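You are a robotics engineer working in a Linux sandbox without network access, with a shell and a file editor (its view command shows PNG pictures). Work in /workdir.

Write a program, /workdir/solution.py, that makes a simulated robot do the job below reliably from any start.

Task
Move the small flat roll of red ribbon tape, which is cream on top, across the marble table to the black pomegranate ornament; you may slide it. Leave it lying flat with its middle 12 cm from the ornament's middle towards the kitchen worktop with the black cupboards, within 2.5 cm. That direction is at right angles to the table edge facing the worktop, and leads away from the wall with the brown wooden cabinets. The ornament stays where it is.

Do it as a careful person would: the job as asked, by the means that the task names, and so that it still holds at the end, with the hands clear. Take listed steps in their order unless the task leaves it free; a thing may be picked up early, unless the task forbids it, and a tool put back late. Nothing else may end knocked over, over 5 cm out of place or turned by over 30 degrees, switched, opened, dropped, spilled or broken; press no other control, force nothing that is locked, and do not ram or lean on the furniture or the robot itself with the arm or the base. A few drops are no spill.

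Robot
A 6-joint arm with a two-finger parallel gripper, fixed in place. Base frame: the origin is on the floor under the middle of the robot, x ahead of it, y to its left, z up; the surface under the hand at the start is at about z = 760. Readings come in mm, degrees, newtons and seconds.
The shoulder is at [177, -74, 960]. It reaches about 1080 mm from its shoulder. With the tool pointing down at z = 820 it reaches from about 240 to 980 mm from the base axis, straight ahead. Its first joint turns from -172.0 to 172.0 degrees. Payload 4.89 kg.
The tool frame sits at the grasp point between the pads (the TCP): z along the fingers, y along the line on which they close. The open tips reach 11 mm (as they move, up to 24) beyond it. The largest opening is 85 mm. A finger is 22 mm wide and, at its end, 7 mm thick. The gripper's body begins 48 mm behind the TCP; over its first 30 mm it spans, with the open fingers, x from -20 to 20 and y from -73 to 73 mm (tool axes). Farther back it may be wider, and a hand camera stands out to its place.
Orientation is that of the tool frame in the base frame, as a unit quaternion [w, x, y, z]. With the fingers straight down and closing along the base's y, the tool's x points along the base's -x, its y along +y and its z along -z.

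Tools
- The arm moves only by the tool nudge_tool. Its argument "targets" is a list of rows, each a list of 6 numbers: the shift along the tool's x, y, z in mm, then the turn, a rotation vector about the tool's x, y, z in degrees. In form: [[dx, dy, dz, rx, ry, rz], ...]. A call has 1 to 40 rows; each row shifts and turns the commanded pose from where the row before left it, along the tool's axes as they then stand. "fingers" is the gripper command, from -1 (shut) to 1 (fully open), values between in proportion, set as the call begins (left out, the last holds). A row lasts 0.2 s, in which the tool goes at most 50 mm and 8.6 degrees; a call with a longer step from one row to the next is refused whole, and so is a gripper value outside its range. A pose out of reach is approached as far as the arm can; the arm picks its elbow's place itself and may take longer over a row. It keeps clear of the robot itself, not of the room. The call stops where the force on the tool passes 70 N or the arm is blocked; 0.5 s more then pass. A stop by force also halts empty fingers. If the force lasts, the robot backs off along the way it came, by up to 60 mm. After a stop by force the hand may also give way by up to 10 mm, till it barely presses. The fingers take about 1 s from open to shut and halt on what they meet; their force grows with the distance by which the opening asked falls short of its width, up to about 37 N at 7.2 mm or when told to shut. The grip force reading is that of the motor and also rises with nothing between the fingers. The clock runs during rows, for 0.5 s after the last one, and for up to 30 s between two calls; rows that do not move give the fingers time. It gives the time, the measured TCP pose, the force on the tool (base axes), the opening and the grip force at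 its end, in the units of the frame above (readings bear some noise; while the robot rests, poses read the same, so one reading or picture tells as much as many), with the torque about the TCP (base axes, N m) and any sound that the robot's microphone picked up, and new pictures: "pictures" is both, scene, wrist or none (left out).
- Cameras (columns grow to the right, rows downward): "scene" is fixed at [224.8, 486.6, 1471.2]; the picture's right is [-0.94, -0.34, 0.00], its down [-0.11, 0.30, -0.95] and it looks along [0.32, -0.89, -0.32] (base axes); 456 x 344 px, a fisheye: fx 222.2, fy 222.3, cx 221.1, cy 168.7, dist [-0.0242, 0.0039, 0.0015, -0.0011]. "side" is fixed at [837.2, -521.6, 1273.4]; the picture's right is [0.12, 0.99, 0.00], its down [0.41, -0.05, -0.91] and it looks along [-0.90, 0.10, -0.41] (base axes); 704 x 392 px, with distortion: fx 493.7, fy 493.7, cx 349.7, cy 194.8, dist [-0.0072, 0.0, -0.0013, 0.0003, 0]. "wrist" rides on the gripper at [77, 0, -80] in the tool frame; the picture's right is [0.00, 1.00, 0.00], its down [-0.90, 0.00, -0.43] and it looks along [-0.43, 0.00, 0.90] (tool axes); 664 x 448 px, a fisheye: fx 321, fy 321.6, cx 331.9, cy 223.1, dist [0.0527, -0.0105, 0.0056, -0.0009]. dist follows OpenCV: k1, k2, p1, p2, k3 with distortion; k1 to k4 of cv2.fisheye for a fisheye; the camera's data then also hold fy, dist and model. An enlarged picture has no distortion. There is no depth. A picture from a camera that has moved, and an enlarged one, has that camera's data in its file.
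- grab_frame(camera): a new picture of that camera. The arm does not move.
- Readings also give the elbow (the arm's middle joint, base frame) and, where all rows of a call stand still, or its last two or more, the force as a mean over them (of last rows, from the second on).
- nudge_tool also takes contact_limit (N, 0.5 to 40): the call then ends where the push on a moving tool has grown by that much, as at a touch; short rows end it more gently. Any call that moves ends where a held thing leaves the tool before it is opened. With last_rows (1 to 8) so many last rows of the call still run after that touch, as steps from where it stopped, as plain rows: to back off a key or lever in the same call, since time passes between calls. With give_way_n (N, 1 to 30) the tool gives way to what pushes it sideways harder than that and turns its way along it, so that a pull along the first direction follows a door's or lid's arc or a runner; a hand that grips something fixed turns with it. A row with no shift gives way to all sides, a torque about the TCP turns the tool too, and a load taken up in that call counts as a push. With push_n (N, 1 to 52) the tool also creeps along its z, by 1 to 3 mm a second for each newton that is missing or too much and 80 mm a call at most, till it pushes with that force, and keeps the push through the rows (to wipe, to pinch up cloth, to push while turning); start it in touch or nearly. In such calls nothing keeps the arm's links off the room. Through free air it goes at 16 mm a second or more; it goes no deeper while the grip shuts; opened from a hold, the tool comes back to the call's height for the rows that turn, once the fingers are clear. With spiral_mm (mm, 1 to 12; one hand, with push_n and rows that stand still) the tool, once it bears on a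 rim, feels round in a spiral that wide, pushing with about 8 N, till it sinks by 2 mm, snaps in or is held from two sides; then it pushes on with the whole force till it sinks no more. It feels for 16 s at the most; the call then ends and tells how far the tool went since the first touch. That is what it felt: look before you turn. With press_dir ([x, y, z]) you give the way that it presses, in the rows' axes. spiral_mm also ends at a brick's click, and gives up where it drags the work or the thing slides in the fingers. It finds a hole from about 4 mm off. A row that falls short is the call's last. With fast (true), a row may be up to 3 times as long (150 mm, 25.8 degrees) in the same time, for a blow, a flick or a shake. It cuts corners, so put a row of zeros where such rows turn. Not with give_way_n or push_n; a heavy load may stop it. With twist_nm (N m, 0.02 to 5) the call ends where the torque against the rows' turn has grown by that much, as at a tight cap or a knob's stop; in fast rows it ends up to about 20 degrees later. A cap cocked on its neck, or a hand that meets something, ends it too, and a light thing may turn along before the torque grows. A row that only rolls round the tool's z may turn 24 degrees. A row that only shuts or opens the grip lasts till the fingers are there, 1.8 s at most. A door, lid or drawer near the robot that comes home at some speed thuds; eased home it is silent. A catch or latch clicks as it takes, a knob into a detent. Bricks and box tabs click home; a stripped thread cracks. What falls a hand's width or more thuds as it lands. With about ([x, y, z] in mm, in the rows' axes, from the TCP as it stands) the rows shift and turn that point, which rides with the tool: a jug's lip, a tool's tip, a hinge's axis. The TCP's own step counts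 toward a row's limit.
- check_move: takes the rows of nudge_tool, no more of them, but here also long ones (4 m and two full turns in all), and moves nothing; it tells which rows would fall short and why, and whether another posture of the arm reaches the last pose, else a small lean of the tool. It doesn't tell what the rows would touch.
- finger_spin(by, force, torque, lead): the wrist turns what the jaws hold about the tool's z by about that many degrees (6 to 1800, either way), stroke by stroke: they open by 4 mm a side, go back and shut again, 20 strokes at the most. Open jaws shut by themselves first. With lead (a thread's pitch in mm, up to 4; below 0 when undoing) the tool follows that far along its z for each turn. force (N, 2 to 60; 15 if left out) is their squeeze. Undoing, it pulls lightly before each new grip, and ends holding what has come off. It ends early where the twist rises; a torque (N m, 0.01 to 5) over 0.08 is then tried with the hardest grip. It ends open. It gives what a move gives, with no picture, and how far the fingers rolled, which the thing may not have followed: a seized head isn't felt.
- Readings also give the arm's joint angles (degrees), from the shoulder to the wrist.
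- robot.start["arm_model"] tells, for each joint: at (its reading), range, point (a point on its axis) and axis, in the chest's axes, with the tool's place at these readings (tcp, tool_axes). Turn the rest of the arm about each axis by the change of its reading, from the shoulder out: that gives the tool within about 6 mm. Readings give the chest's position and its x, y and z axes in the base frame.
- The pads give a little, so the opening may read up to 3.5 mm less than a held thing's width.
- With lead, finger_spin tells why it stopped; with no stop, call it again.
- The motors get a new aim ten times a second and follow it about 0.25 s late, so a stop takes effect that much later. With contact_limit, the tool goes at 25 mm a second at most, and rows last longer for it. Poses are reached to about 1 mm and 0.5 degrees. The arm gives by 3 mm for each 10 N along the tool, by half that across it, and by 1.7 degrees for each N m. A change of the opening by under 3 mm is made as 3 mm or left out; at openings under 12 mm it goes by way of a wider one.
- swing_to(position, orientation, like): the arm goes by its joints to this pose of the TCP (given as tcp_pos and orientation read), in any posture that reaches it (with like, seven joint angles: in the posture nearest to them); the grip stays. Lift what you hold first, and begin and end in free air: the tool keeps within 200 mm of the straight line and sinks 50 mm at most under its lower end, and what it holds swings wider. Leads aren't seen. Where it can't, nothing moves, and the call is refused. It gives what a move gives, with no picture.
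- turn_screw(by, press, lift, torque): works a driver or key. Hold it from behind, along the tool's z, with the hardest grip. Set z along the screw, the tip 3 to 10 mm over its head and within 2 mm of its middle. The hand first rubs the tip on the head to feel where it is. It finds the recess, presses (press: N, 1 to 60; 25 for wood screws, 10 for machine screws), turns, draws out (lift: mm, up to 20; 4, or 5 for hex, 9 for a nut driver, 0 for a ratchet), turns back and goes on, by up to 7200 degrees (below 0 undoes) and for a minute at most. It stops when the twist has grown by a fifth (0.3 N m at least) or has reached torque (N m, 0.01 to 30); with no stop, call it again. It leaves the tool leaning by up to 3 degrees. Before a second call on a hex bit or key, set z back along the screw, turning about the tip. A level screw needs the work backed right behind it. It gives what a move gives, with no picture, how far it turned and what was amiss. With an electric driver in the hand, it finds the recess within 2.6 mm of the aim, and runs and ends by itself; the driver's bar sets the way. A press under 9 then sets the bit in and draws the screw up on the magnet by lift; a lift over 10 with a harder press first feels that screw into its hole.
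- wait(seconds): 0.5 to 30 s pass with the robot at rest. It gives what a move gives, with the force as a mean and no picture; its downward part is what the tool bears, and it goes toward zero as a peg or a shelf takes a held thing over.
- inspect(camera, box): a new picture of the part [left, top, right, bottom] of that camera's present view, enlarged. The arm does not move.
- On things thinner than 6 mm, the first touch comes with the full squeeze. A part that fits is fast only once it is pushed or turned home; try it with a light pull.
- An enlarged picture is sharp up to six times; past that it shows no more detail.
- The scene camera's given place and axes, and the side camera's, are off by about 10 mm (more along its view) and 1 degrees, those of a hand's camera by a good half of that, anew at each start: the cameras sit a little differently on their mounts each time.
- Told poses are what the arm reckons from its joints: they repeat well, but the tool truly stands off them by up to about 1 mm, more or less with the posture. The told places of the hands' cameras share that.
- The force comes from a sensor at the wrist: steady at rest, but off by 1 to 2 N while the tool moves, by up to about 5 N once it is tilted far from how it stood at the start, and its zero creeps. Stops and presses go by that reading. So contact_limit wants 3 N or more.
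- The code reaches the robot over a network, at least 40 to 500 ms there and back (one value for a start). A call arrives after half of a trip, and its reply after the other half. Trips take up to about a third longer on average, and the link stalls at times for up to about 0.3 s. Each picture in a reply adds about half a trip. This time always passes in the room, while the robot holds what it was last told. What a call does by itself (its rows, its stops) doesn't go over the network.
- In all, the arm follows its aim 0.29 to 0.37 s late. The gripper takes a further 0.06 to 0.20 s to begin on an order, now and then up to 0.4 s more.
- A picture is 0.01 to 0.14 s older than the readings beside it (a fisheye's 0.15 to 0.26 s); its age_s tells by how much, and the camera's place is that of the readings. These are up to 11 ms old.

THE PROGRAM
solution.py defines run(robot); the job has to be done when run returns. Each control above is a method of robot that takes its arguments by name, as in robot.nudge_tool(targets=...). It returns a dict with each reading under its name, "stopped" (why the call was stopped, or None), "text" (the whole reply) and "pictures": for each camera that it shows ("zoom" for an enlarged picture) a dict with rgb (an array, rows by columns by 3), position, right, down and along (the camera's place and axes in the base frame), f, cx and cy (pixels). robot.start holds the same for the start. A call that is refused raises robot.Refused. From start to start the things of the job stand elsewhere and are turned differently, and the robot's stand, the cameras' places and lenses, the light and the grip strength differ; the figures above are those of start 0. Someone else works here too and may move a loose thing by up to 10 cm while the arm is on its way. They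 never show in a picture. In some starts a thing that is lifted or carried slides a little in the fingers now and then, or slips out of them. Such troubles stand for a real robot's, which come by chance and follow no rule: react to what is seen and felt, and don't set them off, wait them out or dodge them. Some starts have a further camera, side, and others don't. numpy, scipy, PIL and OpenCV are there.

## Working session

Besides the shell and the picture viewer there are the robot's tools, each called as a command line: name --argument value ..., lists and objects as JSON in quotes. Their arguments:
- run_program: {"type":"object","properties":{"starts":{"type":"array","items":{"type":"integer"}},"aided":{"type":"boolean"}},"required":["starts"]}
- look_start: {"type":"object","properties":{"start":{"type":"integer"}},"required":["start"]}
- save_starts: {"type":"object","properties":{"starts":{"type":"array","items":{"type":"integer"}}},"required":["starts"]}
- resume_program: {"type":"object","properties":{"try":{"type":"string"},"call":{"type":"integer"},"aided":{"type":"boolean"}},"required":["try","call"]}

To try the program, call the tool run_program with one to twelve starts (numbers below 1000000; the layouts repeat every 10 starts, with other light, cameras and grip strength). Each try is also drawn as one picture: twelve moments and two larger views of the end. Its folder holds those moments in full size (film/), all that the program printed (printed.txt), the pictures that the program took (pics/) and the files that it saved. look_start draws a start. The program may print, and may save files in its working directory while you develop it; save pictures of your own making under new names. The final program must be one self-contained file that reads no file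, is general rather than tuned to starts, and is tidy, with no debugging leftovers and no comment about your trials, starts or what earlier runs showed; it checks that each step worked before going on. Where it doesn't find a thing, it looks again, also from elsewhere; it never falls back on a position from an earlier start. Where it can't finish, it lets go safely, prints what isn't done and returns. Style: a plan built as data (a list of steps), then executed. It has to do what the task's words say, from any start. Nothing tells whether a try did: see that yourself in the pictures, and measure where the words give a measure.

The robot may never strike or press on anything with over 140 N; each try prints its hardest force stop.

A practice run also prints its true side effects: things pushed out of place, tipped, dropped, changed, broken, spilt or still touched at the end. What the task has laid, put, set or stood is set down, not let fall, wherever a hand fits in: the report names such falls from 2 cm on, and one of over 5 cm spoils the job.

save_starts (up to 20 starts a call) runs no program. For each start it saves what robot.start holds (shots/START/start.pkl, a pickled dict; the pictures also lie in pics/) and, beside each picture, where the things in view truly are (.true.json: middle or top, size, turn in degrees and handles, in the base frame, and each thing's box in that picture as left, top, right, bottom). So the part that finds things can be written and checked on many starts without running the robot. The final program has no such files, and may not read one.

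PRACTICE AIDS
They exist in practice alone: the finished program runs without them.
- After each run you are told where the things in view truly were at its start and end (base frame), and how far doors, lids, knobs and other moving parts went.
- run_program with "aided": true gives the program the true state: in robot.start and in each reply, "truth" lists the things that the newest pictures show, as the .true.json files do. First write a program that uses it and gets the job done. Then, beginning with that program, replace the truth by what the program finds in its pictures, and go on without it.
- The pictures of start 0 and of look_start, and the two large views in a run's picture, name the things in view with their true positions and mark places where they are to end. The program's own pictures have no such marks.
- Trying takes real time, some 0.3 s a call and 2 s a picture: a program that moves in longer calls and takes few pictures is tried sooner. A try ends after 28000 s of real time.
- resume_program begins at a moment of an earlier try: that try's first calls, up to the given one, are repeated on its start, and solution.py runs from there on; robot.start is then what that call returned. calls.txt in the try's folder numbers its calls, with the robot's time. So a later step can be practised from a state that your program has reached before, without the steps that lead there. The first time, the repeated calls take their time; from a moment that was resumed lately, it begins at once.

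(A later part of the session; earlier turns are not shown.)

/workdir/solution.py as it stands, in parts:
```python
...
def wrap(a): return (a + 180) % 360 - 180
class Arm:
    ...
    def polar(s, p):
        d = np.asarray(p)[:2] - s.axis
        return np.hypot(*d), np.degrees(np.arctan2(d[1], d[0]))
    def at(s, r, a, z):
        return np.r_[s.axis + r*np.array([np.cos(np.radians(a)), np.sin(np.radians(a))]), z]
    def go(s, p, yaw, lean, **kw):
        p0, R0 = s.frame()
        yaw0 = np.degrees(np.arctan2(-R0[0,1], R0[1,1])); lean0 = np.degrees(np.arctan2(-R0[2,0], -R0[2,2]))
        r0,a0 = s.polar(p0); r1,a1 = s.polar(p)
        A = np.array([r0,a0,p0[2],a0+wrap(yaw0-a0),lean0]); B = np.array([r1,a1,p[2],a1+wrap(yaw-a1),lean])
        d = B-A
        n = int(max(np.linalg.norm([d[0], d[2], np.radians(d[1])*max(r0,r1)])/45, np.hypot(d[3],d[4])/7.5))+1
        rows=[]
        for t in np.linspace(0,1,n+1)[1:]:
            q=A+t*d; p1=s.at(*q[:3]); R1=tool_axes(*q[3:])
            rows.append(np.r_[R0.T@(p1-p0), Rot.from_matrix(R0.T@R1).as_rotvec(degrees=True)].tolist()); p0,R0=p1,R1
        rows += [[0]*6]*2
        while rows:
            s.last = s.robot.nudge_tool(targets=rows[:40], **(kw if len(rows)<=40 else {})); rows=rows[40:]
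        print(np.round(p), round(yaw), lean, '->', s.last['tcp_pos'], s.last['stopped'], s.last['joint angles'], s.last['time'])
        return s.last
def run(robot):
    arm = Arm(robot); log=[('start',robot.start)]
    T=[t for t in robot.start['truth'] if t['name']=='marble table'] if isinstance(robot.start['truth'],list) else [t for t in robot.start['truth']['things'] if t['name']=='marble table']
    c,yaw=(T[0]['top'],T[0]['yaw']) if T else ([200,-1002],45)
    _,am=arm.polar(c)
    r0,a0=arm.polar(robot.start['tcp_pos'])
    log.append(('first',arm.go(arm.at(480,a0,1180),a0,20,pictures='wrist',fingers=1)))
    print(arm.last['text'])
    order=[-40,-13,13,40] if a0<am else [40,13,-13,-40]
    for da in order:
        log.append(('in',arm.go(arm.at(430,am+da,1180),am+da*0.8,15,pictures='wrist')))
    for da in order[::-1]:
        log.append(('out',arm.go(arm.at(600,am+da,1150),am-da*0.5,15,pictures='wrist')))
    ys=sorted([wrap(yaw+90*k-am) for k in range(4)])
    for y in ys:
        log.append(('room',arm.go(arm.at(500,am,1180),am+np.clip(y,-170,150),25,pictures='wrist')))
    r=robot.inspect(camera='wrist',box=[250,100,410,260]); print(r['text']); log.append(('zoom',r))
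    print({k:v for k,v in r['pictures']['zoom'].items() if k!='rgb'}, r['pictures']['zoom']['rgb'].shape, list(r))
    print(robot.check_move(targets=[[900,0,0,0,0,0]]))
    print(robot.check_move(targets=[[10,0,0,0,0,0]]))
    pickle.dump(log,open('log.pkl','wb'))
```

run_program --starts '[0,5]' --aided true

```text
start 0: the program ran to its end; ended at 15 s after 16 calls; force stops 0; side effects: none; picture: runs/003_start0/film.png
truly, at the start (base frame, mm): ribbon reel middle [291.0, -395.0, 768.0], turned 46.0 degrees; marble table top [164.0, -967.0, 760.0], turned 45.0 degrees; rose middle [-346.0, -1142.0, 985.0], turned 83.0 degrees; rose middle [-280.0, -1183.0, 986.0], turned 53.0 degrees
truly, at the end (base frame, mm): ribbon reel middle [291.0, -395.0, 768.0], turned 46.0 degrees; marble table top [164.0, -967.0, 760.0], turned 45.0 degrees; rose middle [-346.0, -1142.0, 985.0], turned 83.0 degrees; rose middle [-280.0, -1183.0, 986.0], turned 53.0 degrees
, 47.0, 0.0, 22.7, 69.3, 89.6, -120.0] 8.8
[-274. -498. 1150.] -64 15 -> [-242.4, -728.0, 1143.3] None [-122.5, 47.0, 0.0, 22.7, 69.3, 89.6, -120.0] 9.9
[ 114. -497. 1180.] -225 25 -> [-242.4, -728.0, 1143.3] None [-122.5, 47.0, 0.0, 22.7, 69.3, 89.6, -120.0] 11.0
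[ 114. -497. 1180.] -135 25 -> [-242.4, -728.0, 1143.3] None [-122.5, 47.0, 0.0, 22.7, 69.3, 89.6, -120.0] 12.1
[ 114. -497. 1180.] -45 25 -> [-242.4, -728.0, 1143.3] None [-122.5, 47.0, 0.0, 22.7, 69.3, 89.6, -120.0] 13.2
[ 114. -497. 1180.] 45 25 -> [-242.4, -728.0, 1143.3] None [-122.5, 47.0, 0.0, 22.7, 69.3, 89.6, -120.0] 14.3
3.90 times; it has an f, cx and cy of its own
{'position': array([-317.9, -725.6, 1222.1]), 'right': array([0.0424, 0.9991, 0.002 ]), 'down': array([ 0.8979, -0.039 ,  0.4385]), 'along': array([ 0.4381, -0.0168, -0.8988]), 'f': 1253.2, 'cx': 340.2, 'cy': 513.5, 'age_s': 0.176} (664, 664, 3) ['stopped', 'text', '3.90 times; it has an f, cx and cy of its own', 'truth', 'pictures']
{'stopped': None, 'text': 'would fall short: row 1 (row 1: joint 3 at its end (1 is at the shoulder); short by 840.0 mm and 0.0 degrees; no clear posture reaches the last pose from here)', 'would fall short': 'row 1 (row 1: joint 3 at its end (1 is at the shoulder); short by 840.0 mm and 0.0 degrees; no clear posture reaches the last pose from here)', 'truth': [{'name': 'ribbon reel', 'centre': [291.0, -395.0, 768.0], 'size': [44.0, 44.0, 16.0], 'yaw': 46.0, 'tilt': 0, 'foot_top_z': [760.0, 776.0]}, {'name': 'marble table', 'top': [164.0, -967.0, 760.0], 'size': [1285.0, 880.0], 'yaw': 45.0}, {'name': 'rose', 'centre': [-346.0, -1142.0, 985.0], 'size': [172.0, 145.0, 425.0], 'yaw': 83.0, 'tilt': 12, 'foot_top_z': [755.0, 1215.0]}, {'name': 'rose', 'centre': [-280.0, -1183.0, 986.0], 'size': [198.0, 69.0, 427.0], 'yaw': 53.0, 'tilt': 4, 'foot_top_z': [770.0, 1202.0]}], 'pictures': {}}
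{'stopped': None, 'text': 'every row is in reach', 'every row is in reach': '', 'truth': [{'name': 'ribbon reel', 'centre': [291.0, -395.0, 768.0], 'size': [44.0, 44.0, 16.0], 'yaw': 46.0, 'tilt': 0, 'foot_top_z': [760.0, 776.0]}, {'name': 'marble table', 'top': [164.0, -967.0, 760.0], 'size': [1285.0, 880.0], 'yaw': 45.0}, {'name': 'rose', 'centre': [-346.0, -1142.0, 985.0], 'size': [172.0, 145.0, 425.0], 'yaw': 83.0, 'tilt': 12, 'foot_top_z': [755.0, 1215.0]}, {'name': 'rose', 'centre': [-280.0, -1183.0, 986.0], 'size': [198.0, 69.0, 427.0], 'yaw': 53.0, 'tilt': 4, 'foot_top_z': [770.0, 1202.0]}], 'pictures': {}}

start 5: the program ran to its end; ended at 41 s after 16 calls; force stops 0; side effects: none; picture: runs/003_start5/film.png
truly, at the start (base frame, mm): ribbon reel middle [615.0, 297.0, 768.0], turned -48.0 degrees; marble table top [950.0, -217.0, 760.0], turned 90.0 degrees
truly, at the end (base frame, mm): ribbon reel middle [615.0, 297.0, 768.0], turned -48.0 degrees; marble table top [950.0, -217.0, 760.0], turned 90.0 degrees
5 -> [444.6, -192.9, 1180.0] None [-48.5, -20.1, 0.0, 105.6, 99.4, 83.9, -23.4] 7.4
[ 490.   -5. 1180.] -3 15 -> [489.4, -5.6, 1181.0] None [-21.8, -20.0, 0.0, 105.3, 99.3, 85.2, -17.7] 9.7
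[ 445.  190. 1180.] 18 15 -> [444.3, 190.5, 1179.6] None [6.3, -20.2, 0.0, 106.0, 100.6, 86.8, -11.9] 12.0
[ 598.  266. 1150.] -34 15 -> [598.2, 266.5, 1149.1] None [18.3, 8.9, 0.0, 83.0, 101.2, 101.9, 50.9] 14.7
[ 660.   -7. 1150.] -20 15 -> [659.7, -7.8, 1151.2] None [-12.9, 4.8, 0.0, 88.8, 108.7, 91.9, 7.0] 17.4
[ 596. -270. 1150.] -7 15 -> [596.1, -269.6, 1149.9] None [-43.3, 4.8, 0.0, 88.3, 105.2, 81.2, -35.2] 20.1
[ 415. -484. 1150.] 6 15 -> [414.3, -483.5, 1149.9] None [-72.9, 8.4, 0.0, 82.0, 93.4, 75.0, -78.9] 22.8
[ 546. -118. 1180.] -180 25 -> [546.3, -118.8, 1179.0] None [-24.3, 14.7, 0.0, 65.5, 56.9, 99.9, 157.7] 29.1
[ 546. -118. 1180.] -90 25 -> [545.8, -118.3, 1180.7] None [-17.7, -3.0, 0.0, 92.8, 97.7, 114.2, 70.8] 33.0
[ 546. -118. 1180.] 0 25 -> [545.9, -118.6, 1180.1] None [-36.7, -14.7, 0.0, 105.8, 111.8, 75.3, -34.1] 36.9
[ 546. -118. 1180.] 90 25 -> [545.6, -119.0, 1180.3] None [-39.1, 4.3, 0.0, 79.3, 67.0, 70.8, -132.1] 40.6
3.90 times; it has an f, cx and cy of its own
{'position': array([ 546.8, -220.6, 1220.6]), 'right': array([-1.0e+00, -4.4e-03, -8.0e-04]), 'down': array([-0.0034,  0.6346,  0.7728]), 'along': array([-0.0028,  0.7728, -0.6346]), 'f': 1253.2, 'cx': 340.2, 'cy': 513.5, 'age_s': 0.198} (664, 664, 3) ['stopped', 'text', '3.90 times; it has an f, cx and cy of its own', 'truth', 'pictures']
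{'stopped': None, 'text': 'would fall short: row 1 (row 1: joint 3 at its end (1 is at the shoulder); short by 326.0 mm and 0.0 degrees; no clear posture reaches the last pose from here)', 'would fall short': 'row 1 (row 1: joint 3 at its end (1 is at the shoulder); short by 326.0 mm and 0.0 degrees; no clear posture reaches the last pose from here)', 'truth': [{'name': 'ribbon reel', 'centre': [615.0, 297.0, 768.0], 'size': [44.0, 44.0, 16.0], 'yaw': -48.0, 'tilt': 0, 'foot_top_z': [760.0, 776.0]}, {'name': 'marble table', 'top': [950.0, -217.0, 760.0], 'size': [1285.0, 880.0], 'yaw': 90.0}], 'pictures': {}}
{'stopped': None, 'text': 'every row is in reach', 'every row is in reach': '', 'truth': [{'name': 'ribbon reel', 'centre': [615.0, 297.0, 768.0], 'size': [44.0, 44.0, 16.0], 'yaw': -48.0, 'tilt': 0, 'foot_top_z': [760.0, 776.0]}, {'name': 'marble table', 'top': [950.0, -217.0, 760.0], 'size': [1285.0, 880.0], 'yaw': 90.0}], 'pictures': {}}
```

```bash
cd /workdir; head -20 runs/003_start0/printed.txt | cut -c1-600; ls runs/003_start0 runs/003_start0/pics; head -5 runs/003_start0/calls.txt | cut -c1-500
```

```text
[-125. -443. 1180.] -113 20 -> [-243.4, -728.2, 1143.3] None [-122.5, 47.2, 0.0, 22.3, 69.1, 89.6, -120.0] 0.9
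time: 0.9
tcp_pos: [-243.4, -728.2, 1143.3]
orientation: [0.004, 0.022, 1.0, 0.001]
ft_force: [-0.1, -0.2, 0.1]
torque: [0.02, -0.02, 0.0]
finger_gap: 85.2
gripper_force: 0.0
joint angles: [-122.5, 47.2, 0.0, 22.3, 69.1, 89.6, -120.0]
elbow: [-102.0, -266.9, 1249.1]
out of reach, approached as far as the arm can: row 1 (row 1: the arm would meet the robot's body; short by 12.0 mm and 4.0 degrees)
joints allow a turn about the tool's z of: [290.0, -50.0]
chest position: [0.1, 0.1, 959.9]
chest axes: [[1.0, 0.0, 0.0], [0.0, 1.0, -0.0001], [0.0, 0.0001, 1.0]]
[-180. -357. 1180.] -116 15 -> [-243.4, -728.2, 1143.2] None [-122.5, 47.2, 0.0, 22.3, 69.1, 89.6, -120.1] 2.1
[   9. -427. 1180.] -94 15 -> [-243.4, -728.2, 1143.2] None [-122.5, 47.2, 0.0, 22.3, 69.1, 89.6, -120.1] 3.2
[ 201. -406. 1180.] -73 15 -> [-242.4, -728.0, 1143.2] None [-122.5, 47.0, 0.0, 22.7, 69.3, 89.6, -120.0] 4.3
[ 370. -298. 1180.] -52 15 -> [-242.4, -728.0, 1143.3] None [-122.5, 47.0, 0.0, 22.7, 69.3, 89.6, -120.0] 5.4
[ 493. -416. 1150.] -104 15 -> [-242.4, -728.0, 1143.3] None [-122.5, 47.0, 0.0, 22.7, 69.3, 89.6, -120.0] 6.5
[ 257. -567. 1150.] -90 15 -> [-242.4, -728.0, 1143.3] None [-122.5, 47.0, 0.0, 22.7, 69.3, 89.6, -120.0] 7.7
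runs/003_start0:
calls.txt
film
film.png
log.pkl
pics
printed.txt
solution.py

runs/003_start0/pics:
000_scene.json
000_scene.png
000_side.json
000_side.png
000_wrist.json
000_wrist.png
001_wrist.json
001_wrist.png
002_wrist.json
002_wrist.png
003_wrist.json
003_wrist.png
004_wrist.json
004_wrist.png
005_wrist.json
005_wrist.png
007_wrist.json
007_wrist.png
008_wrist.json
008_wrist.png
009_wrist.json
009_wrist.png
010_wrist.json
010_wrist.png
011_wrist.json
011_wrist.png
013_wrist.json
013_wrist.png
014_wrist.json
014_wrist.png
015_wrist.json
015_wrist.png
016_zoom.json
016_zoom.png
1 0.9 s nudge_tool
2 2.1 s nudge_tool
3 3.2 s nudge_tool
4 4.3 s nudge_tool
5 5.4 s nudge_tool
```

View /workdir/runs/003_start0/film.png

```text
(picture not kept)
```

```bash
cd /workdir; python - <<'E'
s=open('solution.py').read()
s=s[:s.index('def run(robot)')]
s=s.replace("print(np.round(p), round(yaw), lean, '->', s.last['tcp_pos'], s.last['stopped'], s.last['joint angles'], s.last['time'])","if np.linalg.norm(p-s.last['tcp_pos'])>5: print('short',np.round(p), round(yaw), lean, [v for k,v in s.last.items() if 'reach' in k])")
s+='''
def run(robot):
    arm = Arm(robot); log=[('start',robot.start)]
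    T=[t for t in robot.start['truth'] if t['name']=='marble table']
    c,yaw=(T[0]['top'],T[0]['yaw']) if T else ([200,-1002],45)
    u=np.array([np.cos(np.radians(yaw)),np.sin(np.radians(yaw))]); v=np.array([-u[1],u[0]])
    mid=np.array(c[:2])+v*150+u*np.dot(arm.axis-c[:2],u)*0.4
    _,am=arm.polar(mid)
    r0,a0=arm.polar(robot.start['tcp_pos'])
    a=np.clip(a0,-70,70)
    if a!=a0: arm.go(arm.at(r0,a,max(1100,robot.start['tcp_pos'][2])),0,0)
    for dy in (55,-55):
        log.append(('first',arm.go(arm.at(480,a,1180),a+dy,15,pictures='wrist',fingers=1)))
    ac=np.clip(am,-55,55)
    for r,da,z,dy in [(620,-28,1150,-25),(430,-20,1180,0),(430,25,1180,0),(620,28,1150,25),(620,0,1080,0)]:
        p=arm.at(r,ac+da,z); t=arm.at(900,am,0)-p
        log.append(('survey',arm.go(p,np.degrees(np.arctan2(t[1],t[0]))+dy,15,pictures='wrist')))
    ys=sorted([wrap(yaw+90*k-ac) for k in range(4)])
    for y in ys:
        log.append(('room',arm.go(arm.at(500,ac,1180),ac+np.clip(y,-170,150),30,pictures='wrist')))
    pickle.dump(log,open('log.pkl','wb'))
'''
open('solution.py','w').write(s)
E
```

```text
(no output)
```

run_program --starts '[0,1,2,3,4,5,6,7,8,9,11,14]' --aided true

```text
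start 0: the program ran to its end; ended at 40 s after 12 calls; force stops 0; side effects: none; picture: runs/004_start0/film.png
truly, at the start (base frame, mm): ribbon reel middle [291.0, -395.0, 768.0], turned 46.0 degrees; marble table top [164.0, -967.0, 760.0], turned 45.0 degrees; rose middle [-346.0, -1142.0, 985.0], turned 83.0 degrees; rose middle [-280.0, -1183.0, 986.0], turned 53.0 degrees
truly, at the end (base frame, mm): ribbon reel middle [291.0, -395.0, 768.0], turned 46.0 degrees; marble table top [164.0, -967.0, 760.0], turned 45.0 degrees
truly, parts that move: nut cracker lever turns from 0 (shut) to 75 (open) degrees: -0 at the start, -0 to -0 on the way, -0 at the end; pomegranate press lever turns from 0 (shut) to 115 (open) degrees: -0 at the start, -0 to -0 on the way, -0 at the end; pomegranate press ram slides from 0 (shut) to 55 (open) mm: 0 at the start, 0 to 0 on the way, 0 at the end

start 1: the program ran to its end; ended at 33 s after 11 calls; force stops 0; side effects: none; picture: runs/004_start1/film.png
truly, at the start (base frame, mm): ribbon reel middle [322.0, -397.0, 768.0], turned 52.0 degrees; marble table top [129.0, -1073.0, 760.0], turned 45.0 degrees
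truly, at the end (base frame, mm): ribbon reel middle [322.0, -397.0, 768.0], turned 52.0 degrees; marble table top [129.0, -1073.0, 760.0], turned 45.0 degrees

start 2: the program ran to its end; ended at 34 s after 11 calls; force stops 0; side effects: none; picture: runs/004_start2/film.png
truly, at the start (base frame, mm): ribbon reel middle [375.0, -595.0, 768.0], turned 72.0 degrees; marble table top [200.0, -1073.0, 760.0], turned 45.0 degrees
truly, at the end (base frame, mm): ribbon reel middle [375.0, -595.0, 768.0], turned 72.0 degrees; marble table top [200.0, -1073.0, 760.0], turned 45.0 degrees

start 3: the program ran to its end; ended at 39 s after 12 calls; force stops 0; side effects: none; picture: runs/004_start3/film.png
truly, at the start (base frame, mm): ribbon reel middle [329.0, -632.0, 768.0], turned -102.0 degrees; marble table top [164.0, -1038.0, 760.0], turned 45.0 degrees
truly, at the end (base frame, mm): ribbon reel middle [329.0, -632.0, 768.0], turned -102.0 degrees
truly, parts that move: pomegranate press lever turns from 0 (shut) to 115 (open) degrees: -0 at the start, -0 to -0 on the way, -0 at the end; pomegranate press ram slides from 0 (shut) to 55 (open) mm: 0 at the start, 0 to 0 on the way, 0 at the end

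start 4: the program ran to its end; ended at 38 s after 12 calls; force stops 0; side effects: none; picture: runs/004_start4/film.png
truly, at the start (base frame, mm): ribbon reel middle [288.0, -700.0, 768.0], turned 112.0 degrees; marble table top [129.0, -1002.0, 760.0], turned 45.0 degrees
truly, at the end (base frame, mm): ribbon reel middle [288.0, -700.0, 768.0], turned 112.0 degrees; marble table top [129.0, -1002.0, 760.0], turned 45.0 degrees
truly, parts that move: pomegranate press lever turns from 0 (shut) to 115 (open) degrees: -0 at the start, -0 to -0 on the way, -0 at the end; pomegranate press ram slides from 0 (shut) to 55 (open) mm: 0 at the start, 0 to 0 on the way, 0 at the end

start 5: the program ran to its end; ended at 38 s after 11 calls; force stops 0; side effects: none; picture: runs/004_start5/film.png
truly, at the start (base frame, mm): ribbon reel middle [615.0, 297.0, 768.0], turned -48.0 degrees; marble table top [950.0, -217.0, 760.0], turned 90.0 degrees
truly, at the end (base frame, mm): ribbon reel middle [615.0, 297.0, 768.0], turned -48.0 degrees; marble table top [950.0, -217.0, 760.0], turned 90.0 degrees

start 6: the program ran to its end; ended at 38 s after 11 calls; force stops 0; side effects: none; picture: runs/004_start6/film.png
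truly, at the start (base frame, mm): ribbon reel middle [204.0, -844.0, 768.0], turned 121.0 degrees; marble table top [235.0, -1038.0, 760.0], turned 45.0 degrees
truly, at the end (base frame, mm): ribbon reel middle [204.0, -844.0, 768.0], turned 121.0 degrees; marble table top [235.0, -1038.0, 760.0], turned 45.0 degrees

start 7: the program ran to its end; ended at 37 s after 12 calls; force stops 0; side effects: none; picture: runs/004_start7/film.png
truly, at the start (base frame, mm): ribbon reel middle [342.0, -777.0, 768.0], turned 148.0 degrees; marble table top [164.0, -1038.0, 760.0], turned 45.0 degrees
truly, at the end (base frame, mm): ribbon reel middle [342.0, -777.0, 768.0], turned 148.0 degrees; marble table top [164.0, -1038.0, 760.0], turned 45.0 degrees

start 8: the program ran to its end; ended at 36 s after 11 calls; force stops 0; side effects: none; picture: runs/004_start8/film.png
truly, at the start (base frame, mm): ribbon reel middle [330.0, -501.0, 768.0], turned 128.0 degrees; marble table top [129.0, -1002.0, 760.0], turned 45.0 degrees
truly, at the end (base frame, mm): ribbon reel middle [330.0, -501.0, 768.0], turned 128.0 degrees; marble table top [129.0, -1002.0, 760.0], turned 45.0 degrees
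truly, parts that move: pomegranate press lever turns from 0 (shut) to 115 (open) degrees: -0 at the start, -0 to -0 on the way, -0 at the end; pomegranate press ram slides from 0 (shut) to 55 (open) mm: 0 at the start, 0 to 0 on the way, 0 at the end

start 9: the program ran to its end; ended at 41 s after 12 calls; force stops 0; side effects: none; picture: runs/004_start9/film.png
truly, at the start (base frame, mm): ribbon reel middle [282.0, -325.0, 768.0], turned -76.0 degrees; pomegranate ornament middle [210.0, -960.0, 798.0], turned 45.0 degrees; rose middle [-310.0, -1177.0, 985.0], turned 83.0 degrees; rose middle [-245.0, -1219.0, 986.0], turned 53.0 degrees
truly, at the end (base frame, mm): ribbon reel middle [282.0, -325.0, 768.0], turned -76.0 degrees
truly, parts that move: nut cracker lever turns from 0 (shut) to 75 (open) degrees: -0 at the start, -0 to -0 on the way, -0 at the end

start 11: the program ran to its end; ended at 37 s after 12 calls; force stops 0; side effects: none; picture: runs/004_start11/film.png
truly, at the start (base frame, mm): ribbon reel middle [322.0, -397.0, 768.0], turned 52.0 degrees; marble table top [129.0, -1073.0, 760.0], turned 45.0 degrees; pomegranate ornament middle [52.0, -850.0, 798.0], turned 45.0 degrees
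truly, at the end (base frame, mm): ribbon reel middle [322.0, -397.0, 768.0], turned 52.0 degrees

start 14: the program ran to its end; ended at 41 s after 11 calls; force stops 0; side effects: none; picture: runs/004_start14/film.png
truly, at the start (base frame, mm): ribbon reel middle [288.0, -700.0, 768.0], turned 112.0 degrees; marble table top [129.0, -1002.0, 760.0], turned 45.0 degrees; pomegranate half middle [421.0, -781.0, 780.0], turned 45.0 degrees
truly, at the end (base frame, mm): ribbon reel middle [288.0, -700.0, 768.0], turned 112.0 degrees; marble table top [129.0, -1002.0, 760.0], turned 45.0 degrees
truly, parts that move: pomegranate press lever turns from 0 (shut) to 115 (open) degrees: -0 at the start, -0 to -0 on the way, -0 at the end; pomegranate press ram slides from 0 (shut) to 55 (open) mm: 0 at the start, 0 to 0 on the way, 0 at the end
```

```bash
cd /workdir; cat > dev.py <<'E'
import pickle,glob,numpy as np,cv2
from PIL import Image
def load(s,run='004'): return pickle.load(open(f'runs/{run}_start{s}/log.pkl','rb'))
def grid(ims,cols,name,scale=1):
    ims=[np.dstack([i]*3) if i.ndim==2 else i for i in ims]
    ims=[np.clip(i,0,255).astype(np.uint8) for i in ims]
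    h=max(i.shape[0] for i in ims);w=max(i.shape[1] for i in ims)
    rows=(len(ims)+cols-1)//cols
    o=np.zeros((rows*h,cols*w,3),np.uint8)
    for k,i in enumerate(ims): o[k//cols*h:k//cols*h+i.shape[0],k%cols*w:k%cols*w+i.shape[1]]=i
    if scale!=1:o=cv2.resize(o,None,fx=scale,fy=scale,interpolation=cv2.INTER_AREA if scale<1 else cv2.INTER_CUBIC)
    Image.fromarray(o).save('pics/'+name)
TABLE={0:(164,-967,45),1:(129,-1073,45),2:(200,-1073,45),3:(164,-1038,45),4:(129,-1002,45),5:(950,-217,90),6:(235,-1038,45),7:(164,-1038,45),8:(129,-1002,45),9:(200,-1002,45)}
REEL={0:(291,-395),1:(322,-397),2:(375,-595),3:(329,-632),4:(288,-700),5:(615,297),6:(204,-844),7:(342,-777),8:(330,-501),9:(282,-325)}
S=[0,1,2,3,4,5,6,7,8,9,11,14]
E
python - <<'E'
from dev import *
seen={}
for s in S:
    L=load(s); cx,cy,yaw=TABLE[s%10]; u=np.array([np.cos(np.radians(yaw)),np.sin(np.radians(yaw))]); v=np.array([-u[1],u[0]])
    for k,r in L:
        for t in r['truth']:
            if 'centre' in t:
                d=np.array(t['centre'][:2])-(cx,cy)
                key=(t['name'],round(d@u/30),round(d@v/30))
                if key not in seen and t['name']!='ribbon reel': seen[key]=1; print(s,t['name'],t['centre'],round(d@u),round(d@v),t['size'])
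L=load(7)
grid([r['pictures']['wrist']['rgb'] for k,r in L],3,'a.png',0.9)
E
```

```text
0 rose [-346.0, -1142.0, 985.0] -484 237 [172.0, 145.0, 425.0]
0 rose [-280.0, -1183.0, 986.0] -467 161 [198.0, 69.0, 427.0]
0 pomegranate ornament [98.0, -776.0, 798.0] 88 182 [63.0, 63.0, 76.0]
0 pomegranate half [456.0, -746.0, 780.0] 363 -50 [80.0, 80.0, 40.0]
0 pomegranate half [375.0, -792.0, 780.0] 273 -25 [80.0, 80.0, 40.0]Traceback (most recent call last):
  File "<stdin>", line 10, in <module>
KeyError: 'size'
```

View /workdir/pics/a.png

```text
The path /workdir/pics/a.png does not exist. Please provide a valid path.
```

```bash
cd /workdir; python - <<'E'
from dev import *
seen={}
for s in S:
    L=load(s); cx,cy,yaw=TABLE[s%10]; u=np.array([np.cos(np.radians(yaw)),np.sin(np.radians(yaw))]); v=np.array([-u[1],u[0]])
    for k,r in L:
        for t in r['truth']:
            if 'centre' in t:
                d=np.array(t['centre'][:2])-(cx,cy)
                key=(t['name'],round(d@u/30),round(d@v/30))
                if key not in seen and t['name']!='ribbon reel': seen[key]=1; print(s,t['name'],t['centre'],round(d@u),round(d@v),t.get('size'))
L=load(7)
grid([r['pictures']['wrist']['rgb'] for k,r in L],3,'a.png',0.8)
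E
```

```text
0 rose [-346.0, -1142.0, 985.0] -484 237 [172.0, 145.0, 425.0]
0 rose [-280.0, -1183.0, 986.0] -467 161 [198.0, 69.0, 427.0]
0 pomegranate ornament [98.0, -776.0, 798.0] 88 182 [63.0, 63.0, 76.0]
0 pomegranate half [456.0, -746.0, 780.0] 363 -50 [80.0, 80.0, 40.0]
0 pomegranate half [375.0, -792.0, 780.0] 273 -25 [80.0, 80.0, 40.0]
0 pomegranate press lever [741.0, -715.0, 1254.0] 586 -230 None
0 pomegranate press [746.0, -774.0, 960.0] 548 -275 [180.0, 250.0, 400.0]
0 pomegranate press ram [749.0, -778.0, 1055.0] 547 -280 None
1 pomegranate ornament [52.0, -850.0, 798.0] 103 212 [63.0, 63.0, 76.0]
5 rose [808.0, -730.0, 1000.0] -513 142 [119.0, 159.0, 453.0]
6 pomegranate ornament [83.0, -861.0, 798.0] 18 233 [63.0, 63.0, 76.0]
8 pomegranate ornament [82.0, -750.0, 798.0] 145 211 [63.0, 63.0, 76.0]
9 pomegranate ornament [210.0, -960.0, 798.0] 37 23 [63.0, 63.0, 76.0]
```

View /workdir/pics/a.png

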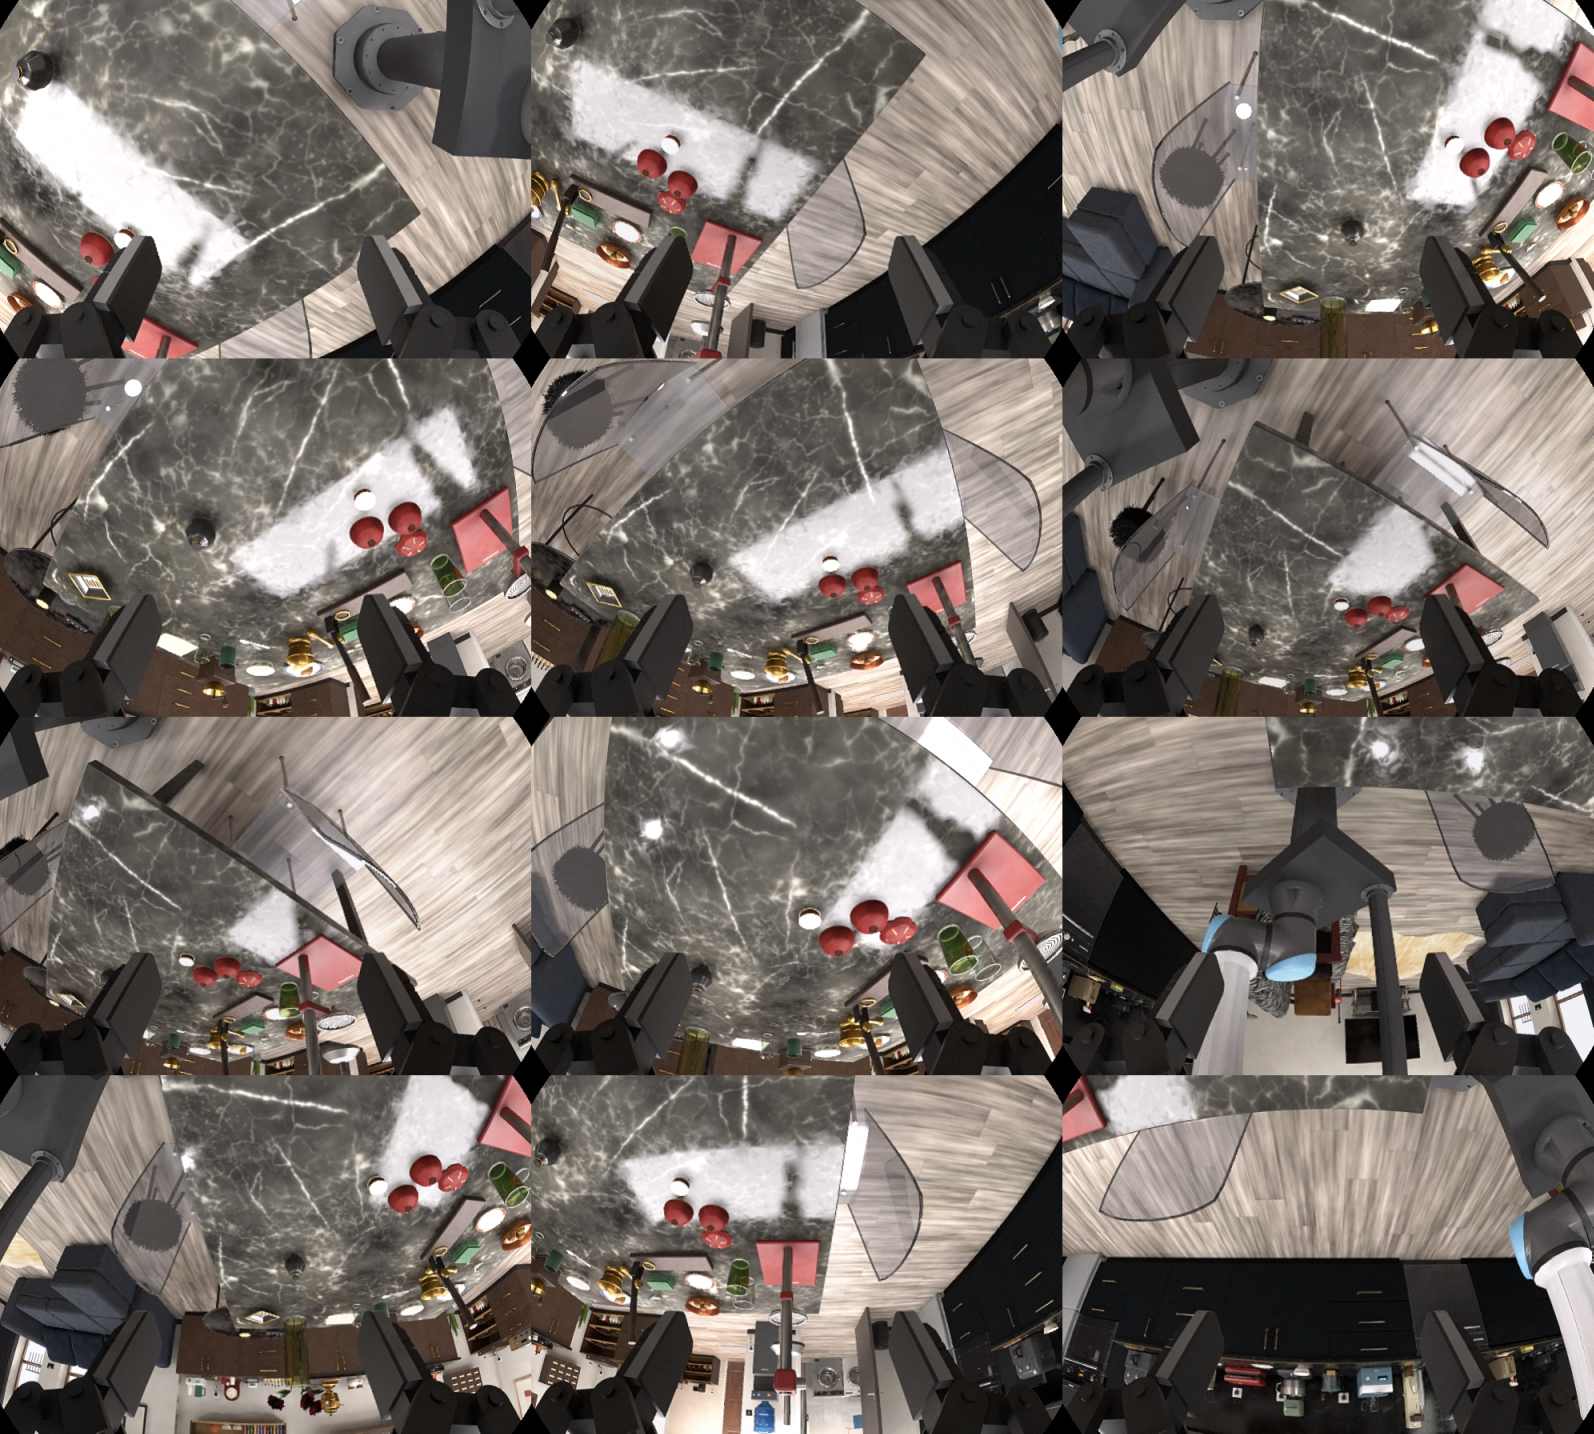

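```bash
cd /workdir; mkdir -p parts; cat > parts/a_cam.py <<'E'
import itertools

import cv2
import numpy as np
from scipy import ndimage, optimize, sparse
from scipy.spatial.transform import Rotation

TABLE_Z = 760.0
ROLL_RADIUS, ROLL_HEIGHT = 22.0, 16.0
ORNAMENT_RADIUS, ORNAMENT_BELLY, ORNAMENT_HEIGHT = 31.0, 31.0, 76.0


def unit(degrees):
    return np.stack([np.cos(np.radians(degrees)), np.sin(np.radians(degrees))], -1)


def bearing(vector):
    return np.degrees(np.arctan2(vector[..., 1], vector[..., 0]))


def wrap(degrees):
    return (degrees + 180) % 360 - 180


def above(xy, height):
    """Points at a height over the table."""
    xy = np.asarray(xy)
    return np.concatenate([xy, np.full(xy.shape[:-1] + (1,), TABLE_Z) + height], -1)


def blur(image, sigma):
    return cv2.GaussianBlur(np.asarray(image, np.float32), (0, 0), sigma)


def tool_frame(reading):
    w, x, y, z = reading["orientation"]
    return np.array(reading["tcp_pos"], float), Rotation.from_quat([x, y, z, w]).as_matrix()


class Grid:
    """Square cells on the table's plane; columns run along x and rows along y."""

    def __init__(self, low, high, step):
        self.low, self.step = np.asarray(low, float), step
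        self.xy = np.stack(np.meshgrid(*[np.arange(a, b, step) for a, b in zip(low, high)]), -1)
        self.shape = self.xy.shape[:2]

    def sample(self, layer, xy, outside=0.0):
        cell = (np.asarray(xy) - self.low) / self.step
        flat = cell.reshape(-1, 2)[:, ::-1].T
        values = ndimage.map_coordinates(np.asarray(layer, np.float32), flat, order=1, cval=outside)
        return values.reshape(cell.shape[:-1])

    def distance(self, xy):
        return np.linalg.norm(self.xy - xy, axis=-1)


class View:
    """A picture of the hand's camera, with the means to lay it onto the table's plane."""

    def __init__(self, picture, reading, mount):
        self.picture = picture
        self.rgb = np.asarray(picture["rgb"], np.float32)
        self.tcp, self.tool = tool_frame(reading)
        self.gap = reading["finger_gap"]
        self.set_mount(mount)

    def pose(self, mount):
        """The camera's place and axes, given its mount's error (shift and turn in the tool's axes)."""
        told = np.stack([self.picture[name] for name in ("right", "down", "along")], 1)
        turn = Rotation.from_rotvec(self.tool @ mount[3:], degrees=True).as_matrix()
        return np.asarray(self.picture["position"]) + self.tool @ mount[:3], turn @ told

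    def set_mount(self, mount):
        self.eye, self.axes = self.pose(mount)
        self.clear = self.clear_pixels(margin=4.0 if np.any(mount) else 12.0)

    def pixels(self, points):
        local = (points - self.eye) @ self.axes
        side = np.hypot(local[..., 0], local[..., 1]) + 1e-9
        if self.picture.get("model") == "fisheye":
            angle = np.minimum(np.arctan2(side, local[..., 2]), 1.45)
            radius = angle * np.polyval([*self.picture["dist"][::-1], 1.0], angle ** 2)
        else:
            radius = side / np.maximum(local[..., 2], 1e-3)
            k = self.picture.get("dist", np.zeros(5))
            radius = radius * np.polyval([k[4], k[1], k[0], 1.0], np.minimum(radius, 1.5) ** 2)
        focal = [self.picture["f"], self.picture.get("fy", self.picture["f"])]
        return local[..., :2] * (radius / side)[..., None] * focal + [self.picture["cx"], self.picture["cy"]]

    def clear_pixels(self, margin):
        """The pixels that show neither the gripper nor the lens's dark corners."""
        rows, columns = self.rgb.shape[:2]
        clear = np.ones((rows, columns), np.uint8)
        if self.picture.get("model") == "fisheye":
            v, u = np.ogrid[:rows, :columns]
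            clear[np.hypot(u - self.picture["cx"], v - self.picture["cy"]) > 1.07 * self.picture["f"]] = 0
        half, tip = self.gap / 2, tip_reach(self.gap)
        boxes = [((-20, 20), (-73, 73), (-70, -48))]
        for side in (-1, 1):
            boxes.append(((-11, 11), sorted((side * half, side * (half + 9))), (tip - 40, tip)))
            boxes.append(((-15, 15), sorted((side * (half - 5), side * (half + 32))), (-48, tip - 38)))
            boxes.append(((-20, 20), sorted((side * half * 0.6, side * 73)), (-52, tip - 48)))
        for box in boxes[1:] + [((-20, 20), (-73, 73), (-75, -68))]:
            corners = np.array(list(itertools.product(*[(a - margin, b + margin) for a, b in box])))
            outline = np.clip(self.pixels(self.tcp + corners @ self.tool.T), -1e4, 1e4)
            cv2.fillConvexPoly(clear, cv2.convexHull(outline.astype(np.int32)), 0)
        return clear

    def colours(self, points):
        """The colours at a 2-D array of points in space, and which of them are in sight."""
        where = np.clip(self.pixels(points), -1e4, 1e4).astype(np.float32)
        rgb = cv2.remap(self.rgb, where, None, cv2.INTER_LINEAR, borderMode=cv2.BORDER_REPLICATE)
        return rgb, cv2.remap(self.clear, where, None, cv2.INTER_NEAREST) > 0

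    def plan(self, grid, height=0.0):
        return self.colours(above(grid.xy, height))


def tip_reach(gap):
    """How far the finger tips reach beyond the TCP; they swing out on an arc as the jaws shut."""
    return 11.0 + 13.0 * (1 - (np.clip(gap, 0, 85) / 85) ** 2.5)


def veins(rgb):
    grey = np.log(rgb.mean(-1) + 10)
    return blur(grey, 1.0) - blur(grey, 4.0)


def match_veins(views, grid):
    """Pairs of places (view, xy, other view, xy) that show the same bit of marble."""
    half, search = 15, 13
    reach = half + search
    plans = []
    for view in views:
        rgb, seen = view.plan(grid)
        near = grid.distance(view.eye[:2]) < 1.6 * (view.eye[2] - TABLE_Z)
        plans.append((veins(rgb), (ndimage.minimum_filter(seen, 2 * half + 1) > 0) & near))
    matches = []
    for row in range(reach, grid.shape[0] - reach, 24):
        for column in range(reach, grid.shape[1] - reach, 24):
            showing = [i for i, (_, usable) in enumerate(plans) if usable[row, column]]
            for i, j in itertools.combinations(showing, 2):
                patch = plans[i][0][row - half:row + half + 1, column - half:column + half + 1]
                field = plans[j][0][row - reach:row + reach + 1, column - reach:column + reach + 1]
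                score = cv2.matchTemplate(field, patch, cv2.TM_CCOEFF_NORMED)
                _, best, _, peak = cv2.minMaxLoc(score)
                if best > 0.75 and 0 < min(peak) and max(peak) < 2 * search:
                    shift = np.array(ndimage.center_of_mass(np.maximum(score - 0.85 * best, 0))[::-1])
                    here = grid.xy[row, column]
                    matches.append((i, here, j, here + (shift - search) * grid.step))
    return matches


def calibrate(views, grid):
    """The error of the camera's mount that makes the marble's veins agree between the views."""
    matches = match_veins(views, grid)
    if len(matches) < 30:
        return None
    index = np.array([(i, j) for i, _, j, _ in matches])
    rays = np.array([[(above(xy, 0) - views[k].eye) @ views[k].axes for k, xy in ((i, a), (j, b))]
                     for i, a, j, b in matches])

    def misfit(mount):
        eyes, axes = (np.array(part) for part in zip(*[view.pose(mount) for view in views]))
        eye, ray = eyes[index], np.einsum("nkij,nkj->nki", axes[index], rays)
        foot = eye[..., :2] + ray[..., :2] * (TABLE_Z - eye[..., 2:]) / ray[..., 2:]
        return foot[:, 0] - foot[:, 1]

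    mount, usual = np.zeros(6), np.array([6, 6, 8, 0.6, 0.6, 0.6])
    for scale in (6.0, 1.5):
        mount = optimize.least_squares(lambda m: np.r_[misfit(m).ravel(), m / usual], mount,
                                       loss="cauchy", f_scale=scale).x
    error = np.linalg.norm(misfit(mount), axis=1)
    print(len(matches), (error < 3).sum(), np.median(error).round(2), np.median(np.linalg.norm(misfit(0*mount), axis=1)).round(1), mount.round(2))
    return mount if (error < 3).sum() >= 30 else None
E
python - <<'E'
from dev import *
import time
exec(open('parts/a_cam.py').read())
M={}
for s in S:
    L=load(s); t=time.time()
    V=[View(r['pictures']['wrist'],r,np.zeros(6)) for k,r in L]
    c=np.array(TABLE[s%10][:2])*0.7
    g=Grid(c-700,c+700,2.5)
    print(s,end=' '); m=calibrate(V[:8],g); print('  ',end=''); M[s]=calibrate(V,g)
print(time.time()-t)
pickle.dump(M,open('mounts.pkl','wb'))
ims=[]
for s in (6,7,9,14):
    L=load(s); v=View(L[11][1]['pictures']['wrist'],L[11][1],M[s]); v=View(L[10][1]['pictures']['wrist'],L[10][1],M[s])
    im=v.rgb.copy(); im[v.clear==0]+=[0,50,0]; ims.append(im)
grid(ims,2,'a.png')
E
```

```text
0 545 495 0.79 4.7 [ 0.57  4.37  1.27 -0.2   0.01 -0.29]
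  1088 951 0.84 5.7 [ 0.16  4.33  1.03 -0.22  0.05 -0.27]
1 454 378 0.83 4.2 [ 8.26 -2.12 -6.1  -0.24 -0.12  0.14]
  910 755 0.85 7.2 [ 8.19 -1.76 -5.91 -0.2  -0.11  0.13]
2 373 319 0.64 2.6 [ 4.12  6.26 -1.88  0.19 -0.05  0.04]
  749 618 1.0 4.8 [ 3.78  6.14 -1.79  0.14 -0.03  0.06]
3 481 406 1.15 8.2 [-1.06  1.05 -0.9  -0.61 -0.56 -0.2 ]
  997 802 1.47 9.3 [-1.26  0.04 -1.24 -0.75 -0.55 -0.13]
4 508 460 0.7 4.0 [ 2.86  4.09 -6.85  0.26 -0.18  0.42]
  1084 935 0.8 4.2 [ 2.4   3.98 -6.68  0.25 -0.16  0.43]
5 962 911 0.61 6.7 [  4.95  -2.86 -10.14  -0.24  -0.     0.64]
  1879 1754 0.68 7.7 [  4.6   -2.59 -10.    -0.24   0.01   0.65]
6 555 516 0.59 10.1 [ 0.78  1.68 -8.41 -0.6  -0.71  0.65]
  1054 935 0.72 11.0 [ 0.54  1.74 -8.09 -0.59 -0.7   0.64]
7 588 529 1.06 8.2 [-5.26  4.68 13.33  0.19  0.48  0.51]
  1107 951 1.08 8.1 [-5.    4.98 13.34  0.23  0.46  0.53]
8 321 261 0.64 2.0 [ 4.7  -0.86  0.09 -0.3  -0.24  0.07]
  712 588 0.74 3.5 [ 4.2  -0.79 -0.58 -0.33 -0.18  0.09]
9 571 540 0.57 5.9 [ 0.36 -0.7  10.51 -0.33 -0.25  0.  ]
  1145 1037 0.71 6.7 [ 0.12 -0.6  10.57 -0.35 -0.23  0.03]
11 459 402 0.63 6.5 [  4.98   2.08 -11.55  -0.22   0.1   -0.13]
  936 795 0.71 7.1 [  4.98   1.73 -11.88  -0.26   0.12  -0.14]
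14 488 417 0.97 6.8 [ 3.34  1.39  6.77 -0.55 -0.36  0.14]
  1035 875 0.99 8.0 [ 3.27  1.8   6.79 -0.49 -0.34  0.11]
2.985142469406128
```

View /workdir/pics/a.png

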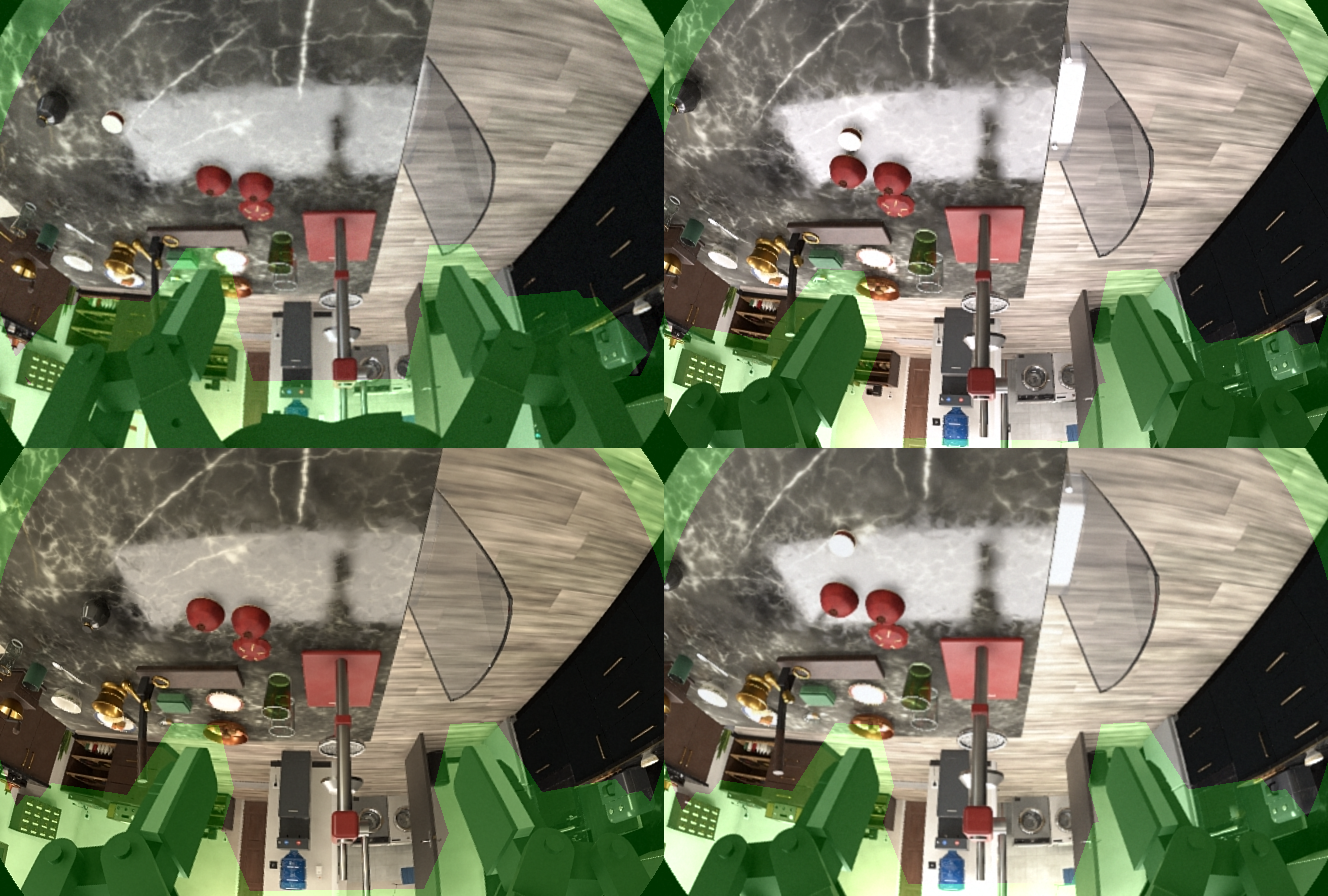

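```bash
cd /workdir; cat > t1.py <<'E'
from dev import *
exec(open('parts/a_cam.py').read())
M=pickle.load(open('mounts.pkl','rb'))
ims=[]
for s in (7,5):
    L=load(s)
    V=[View(r['pictures']['wrist'],r,M[s]) for k,r in L]
    c=np.array(TABLE[s%10][:2])
    g=Grid(c-900,c+900,2.5)
    P=[v.plan(g) for v in V]
    P=[(rgb,seen&(g.distance(v.eye[:2])<2.4*(v.eye[2]-760))) for v,(rgb,seen) in zip(V,P)]
    st=np.array([np.where(seen[...,None],rgb,np.nan) for rgb,seen in P])
    med=np.nan_to_num(np.nanmedian(st,0))
    H=[veins(rgb) for rgb,_ in P]
    E=[blur(h*h,3) for h in H]
    best=np.zeros((len(V),)+g.shape,np.float32)
    for i,j in itertools.combinations(range(len(V)),2):
        si=(g.xy-V[i].eye[:2])/(V[i].eye[2]-760); sj=(g.xy-V[j].eye[:2])/(V[j].eye[2]-760)
        ok=P[i][1]&P[j][1]&(np.linalg.norm(si-sj,axis=-1)>0.3)
        n=blur(H[i]*H[j],3)/np.sqrt(E[i]*E[j]+1e-10)*ok
        best[i]=np.maximum(best[i],n); best[j]=np.maximum(best[j],n)
    b=np.sort(best,0)
    ims+=[med*1.3,(b[-1]-0.5)*510,(b[-4]-0.3)*364]
grid(ims,3,'a.png',0.85)
E
python t1.py 2>/dev/null
```

```text
(no output)
```

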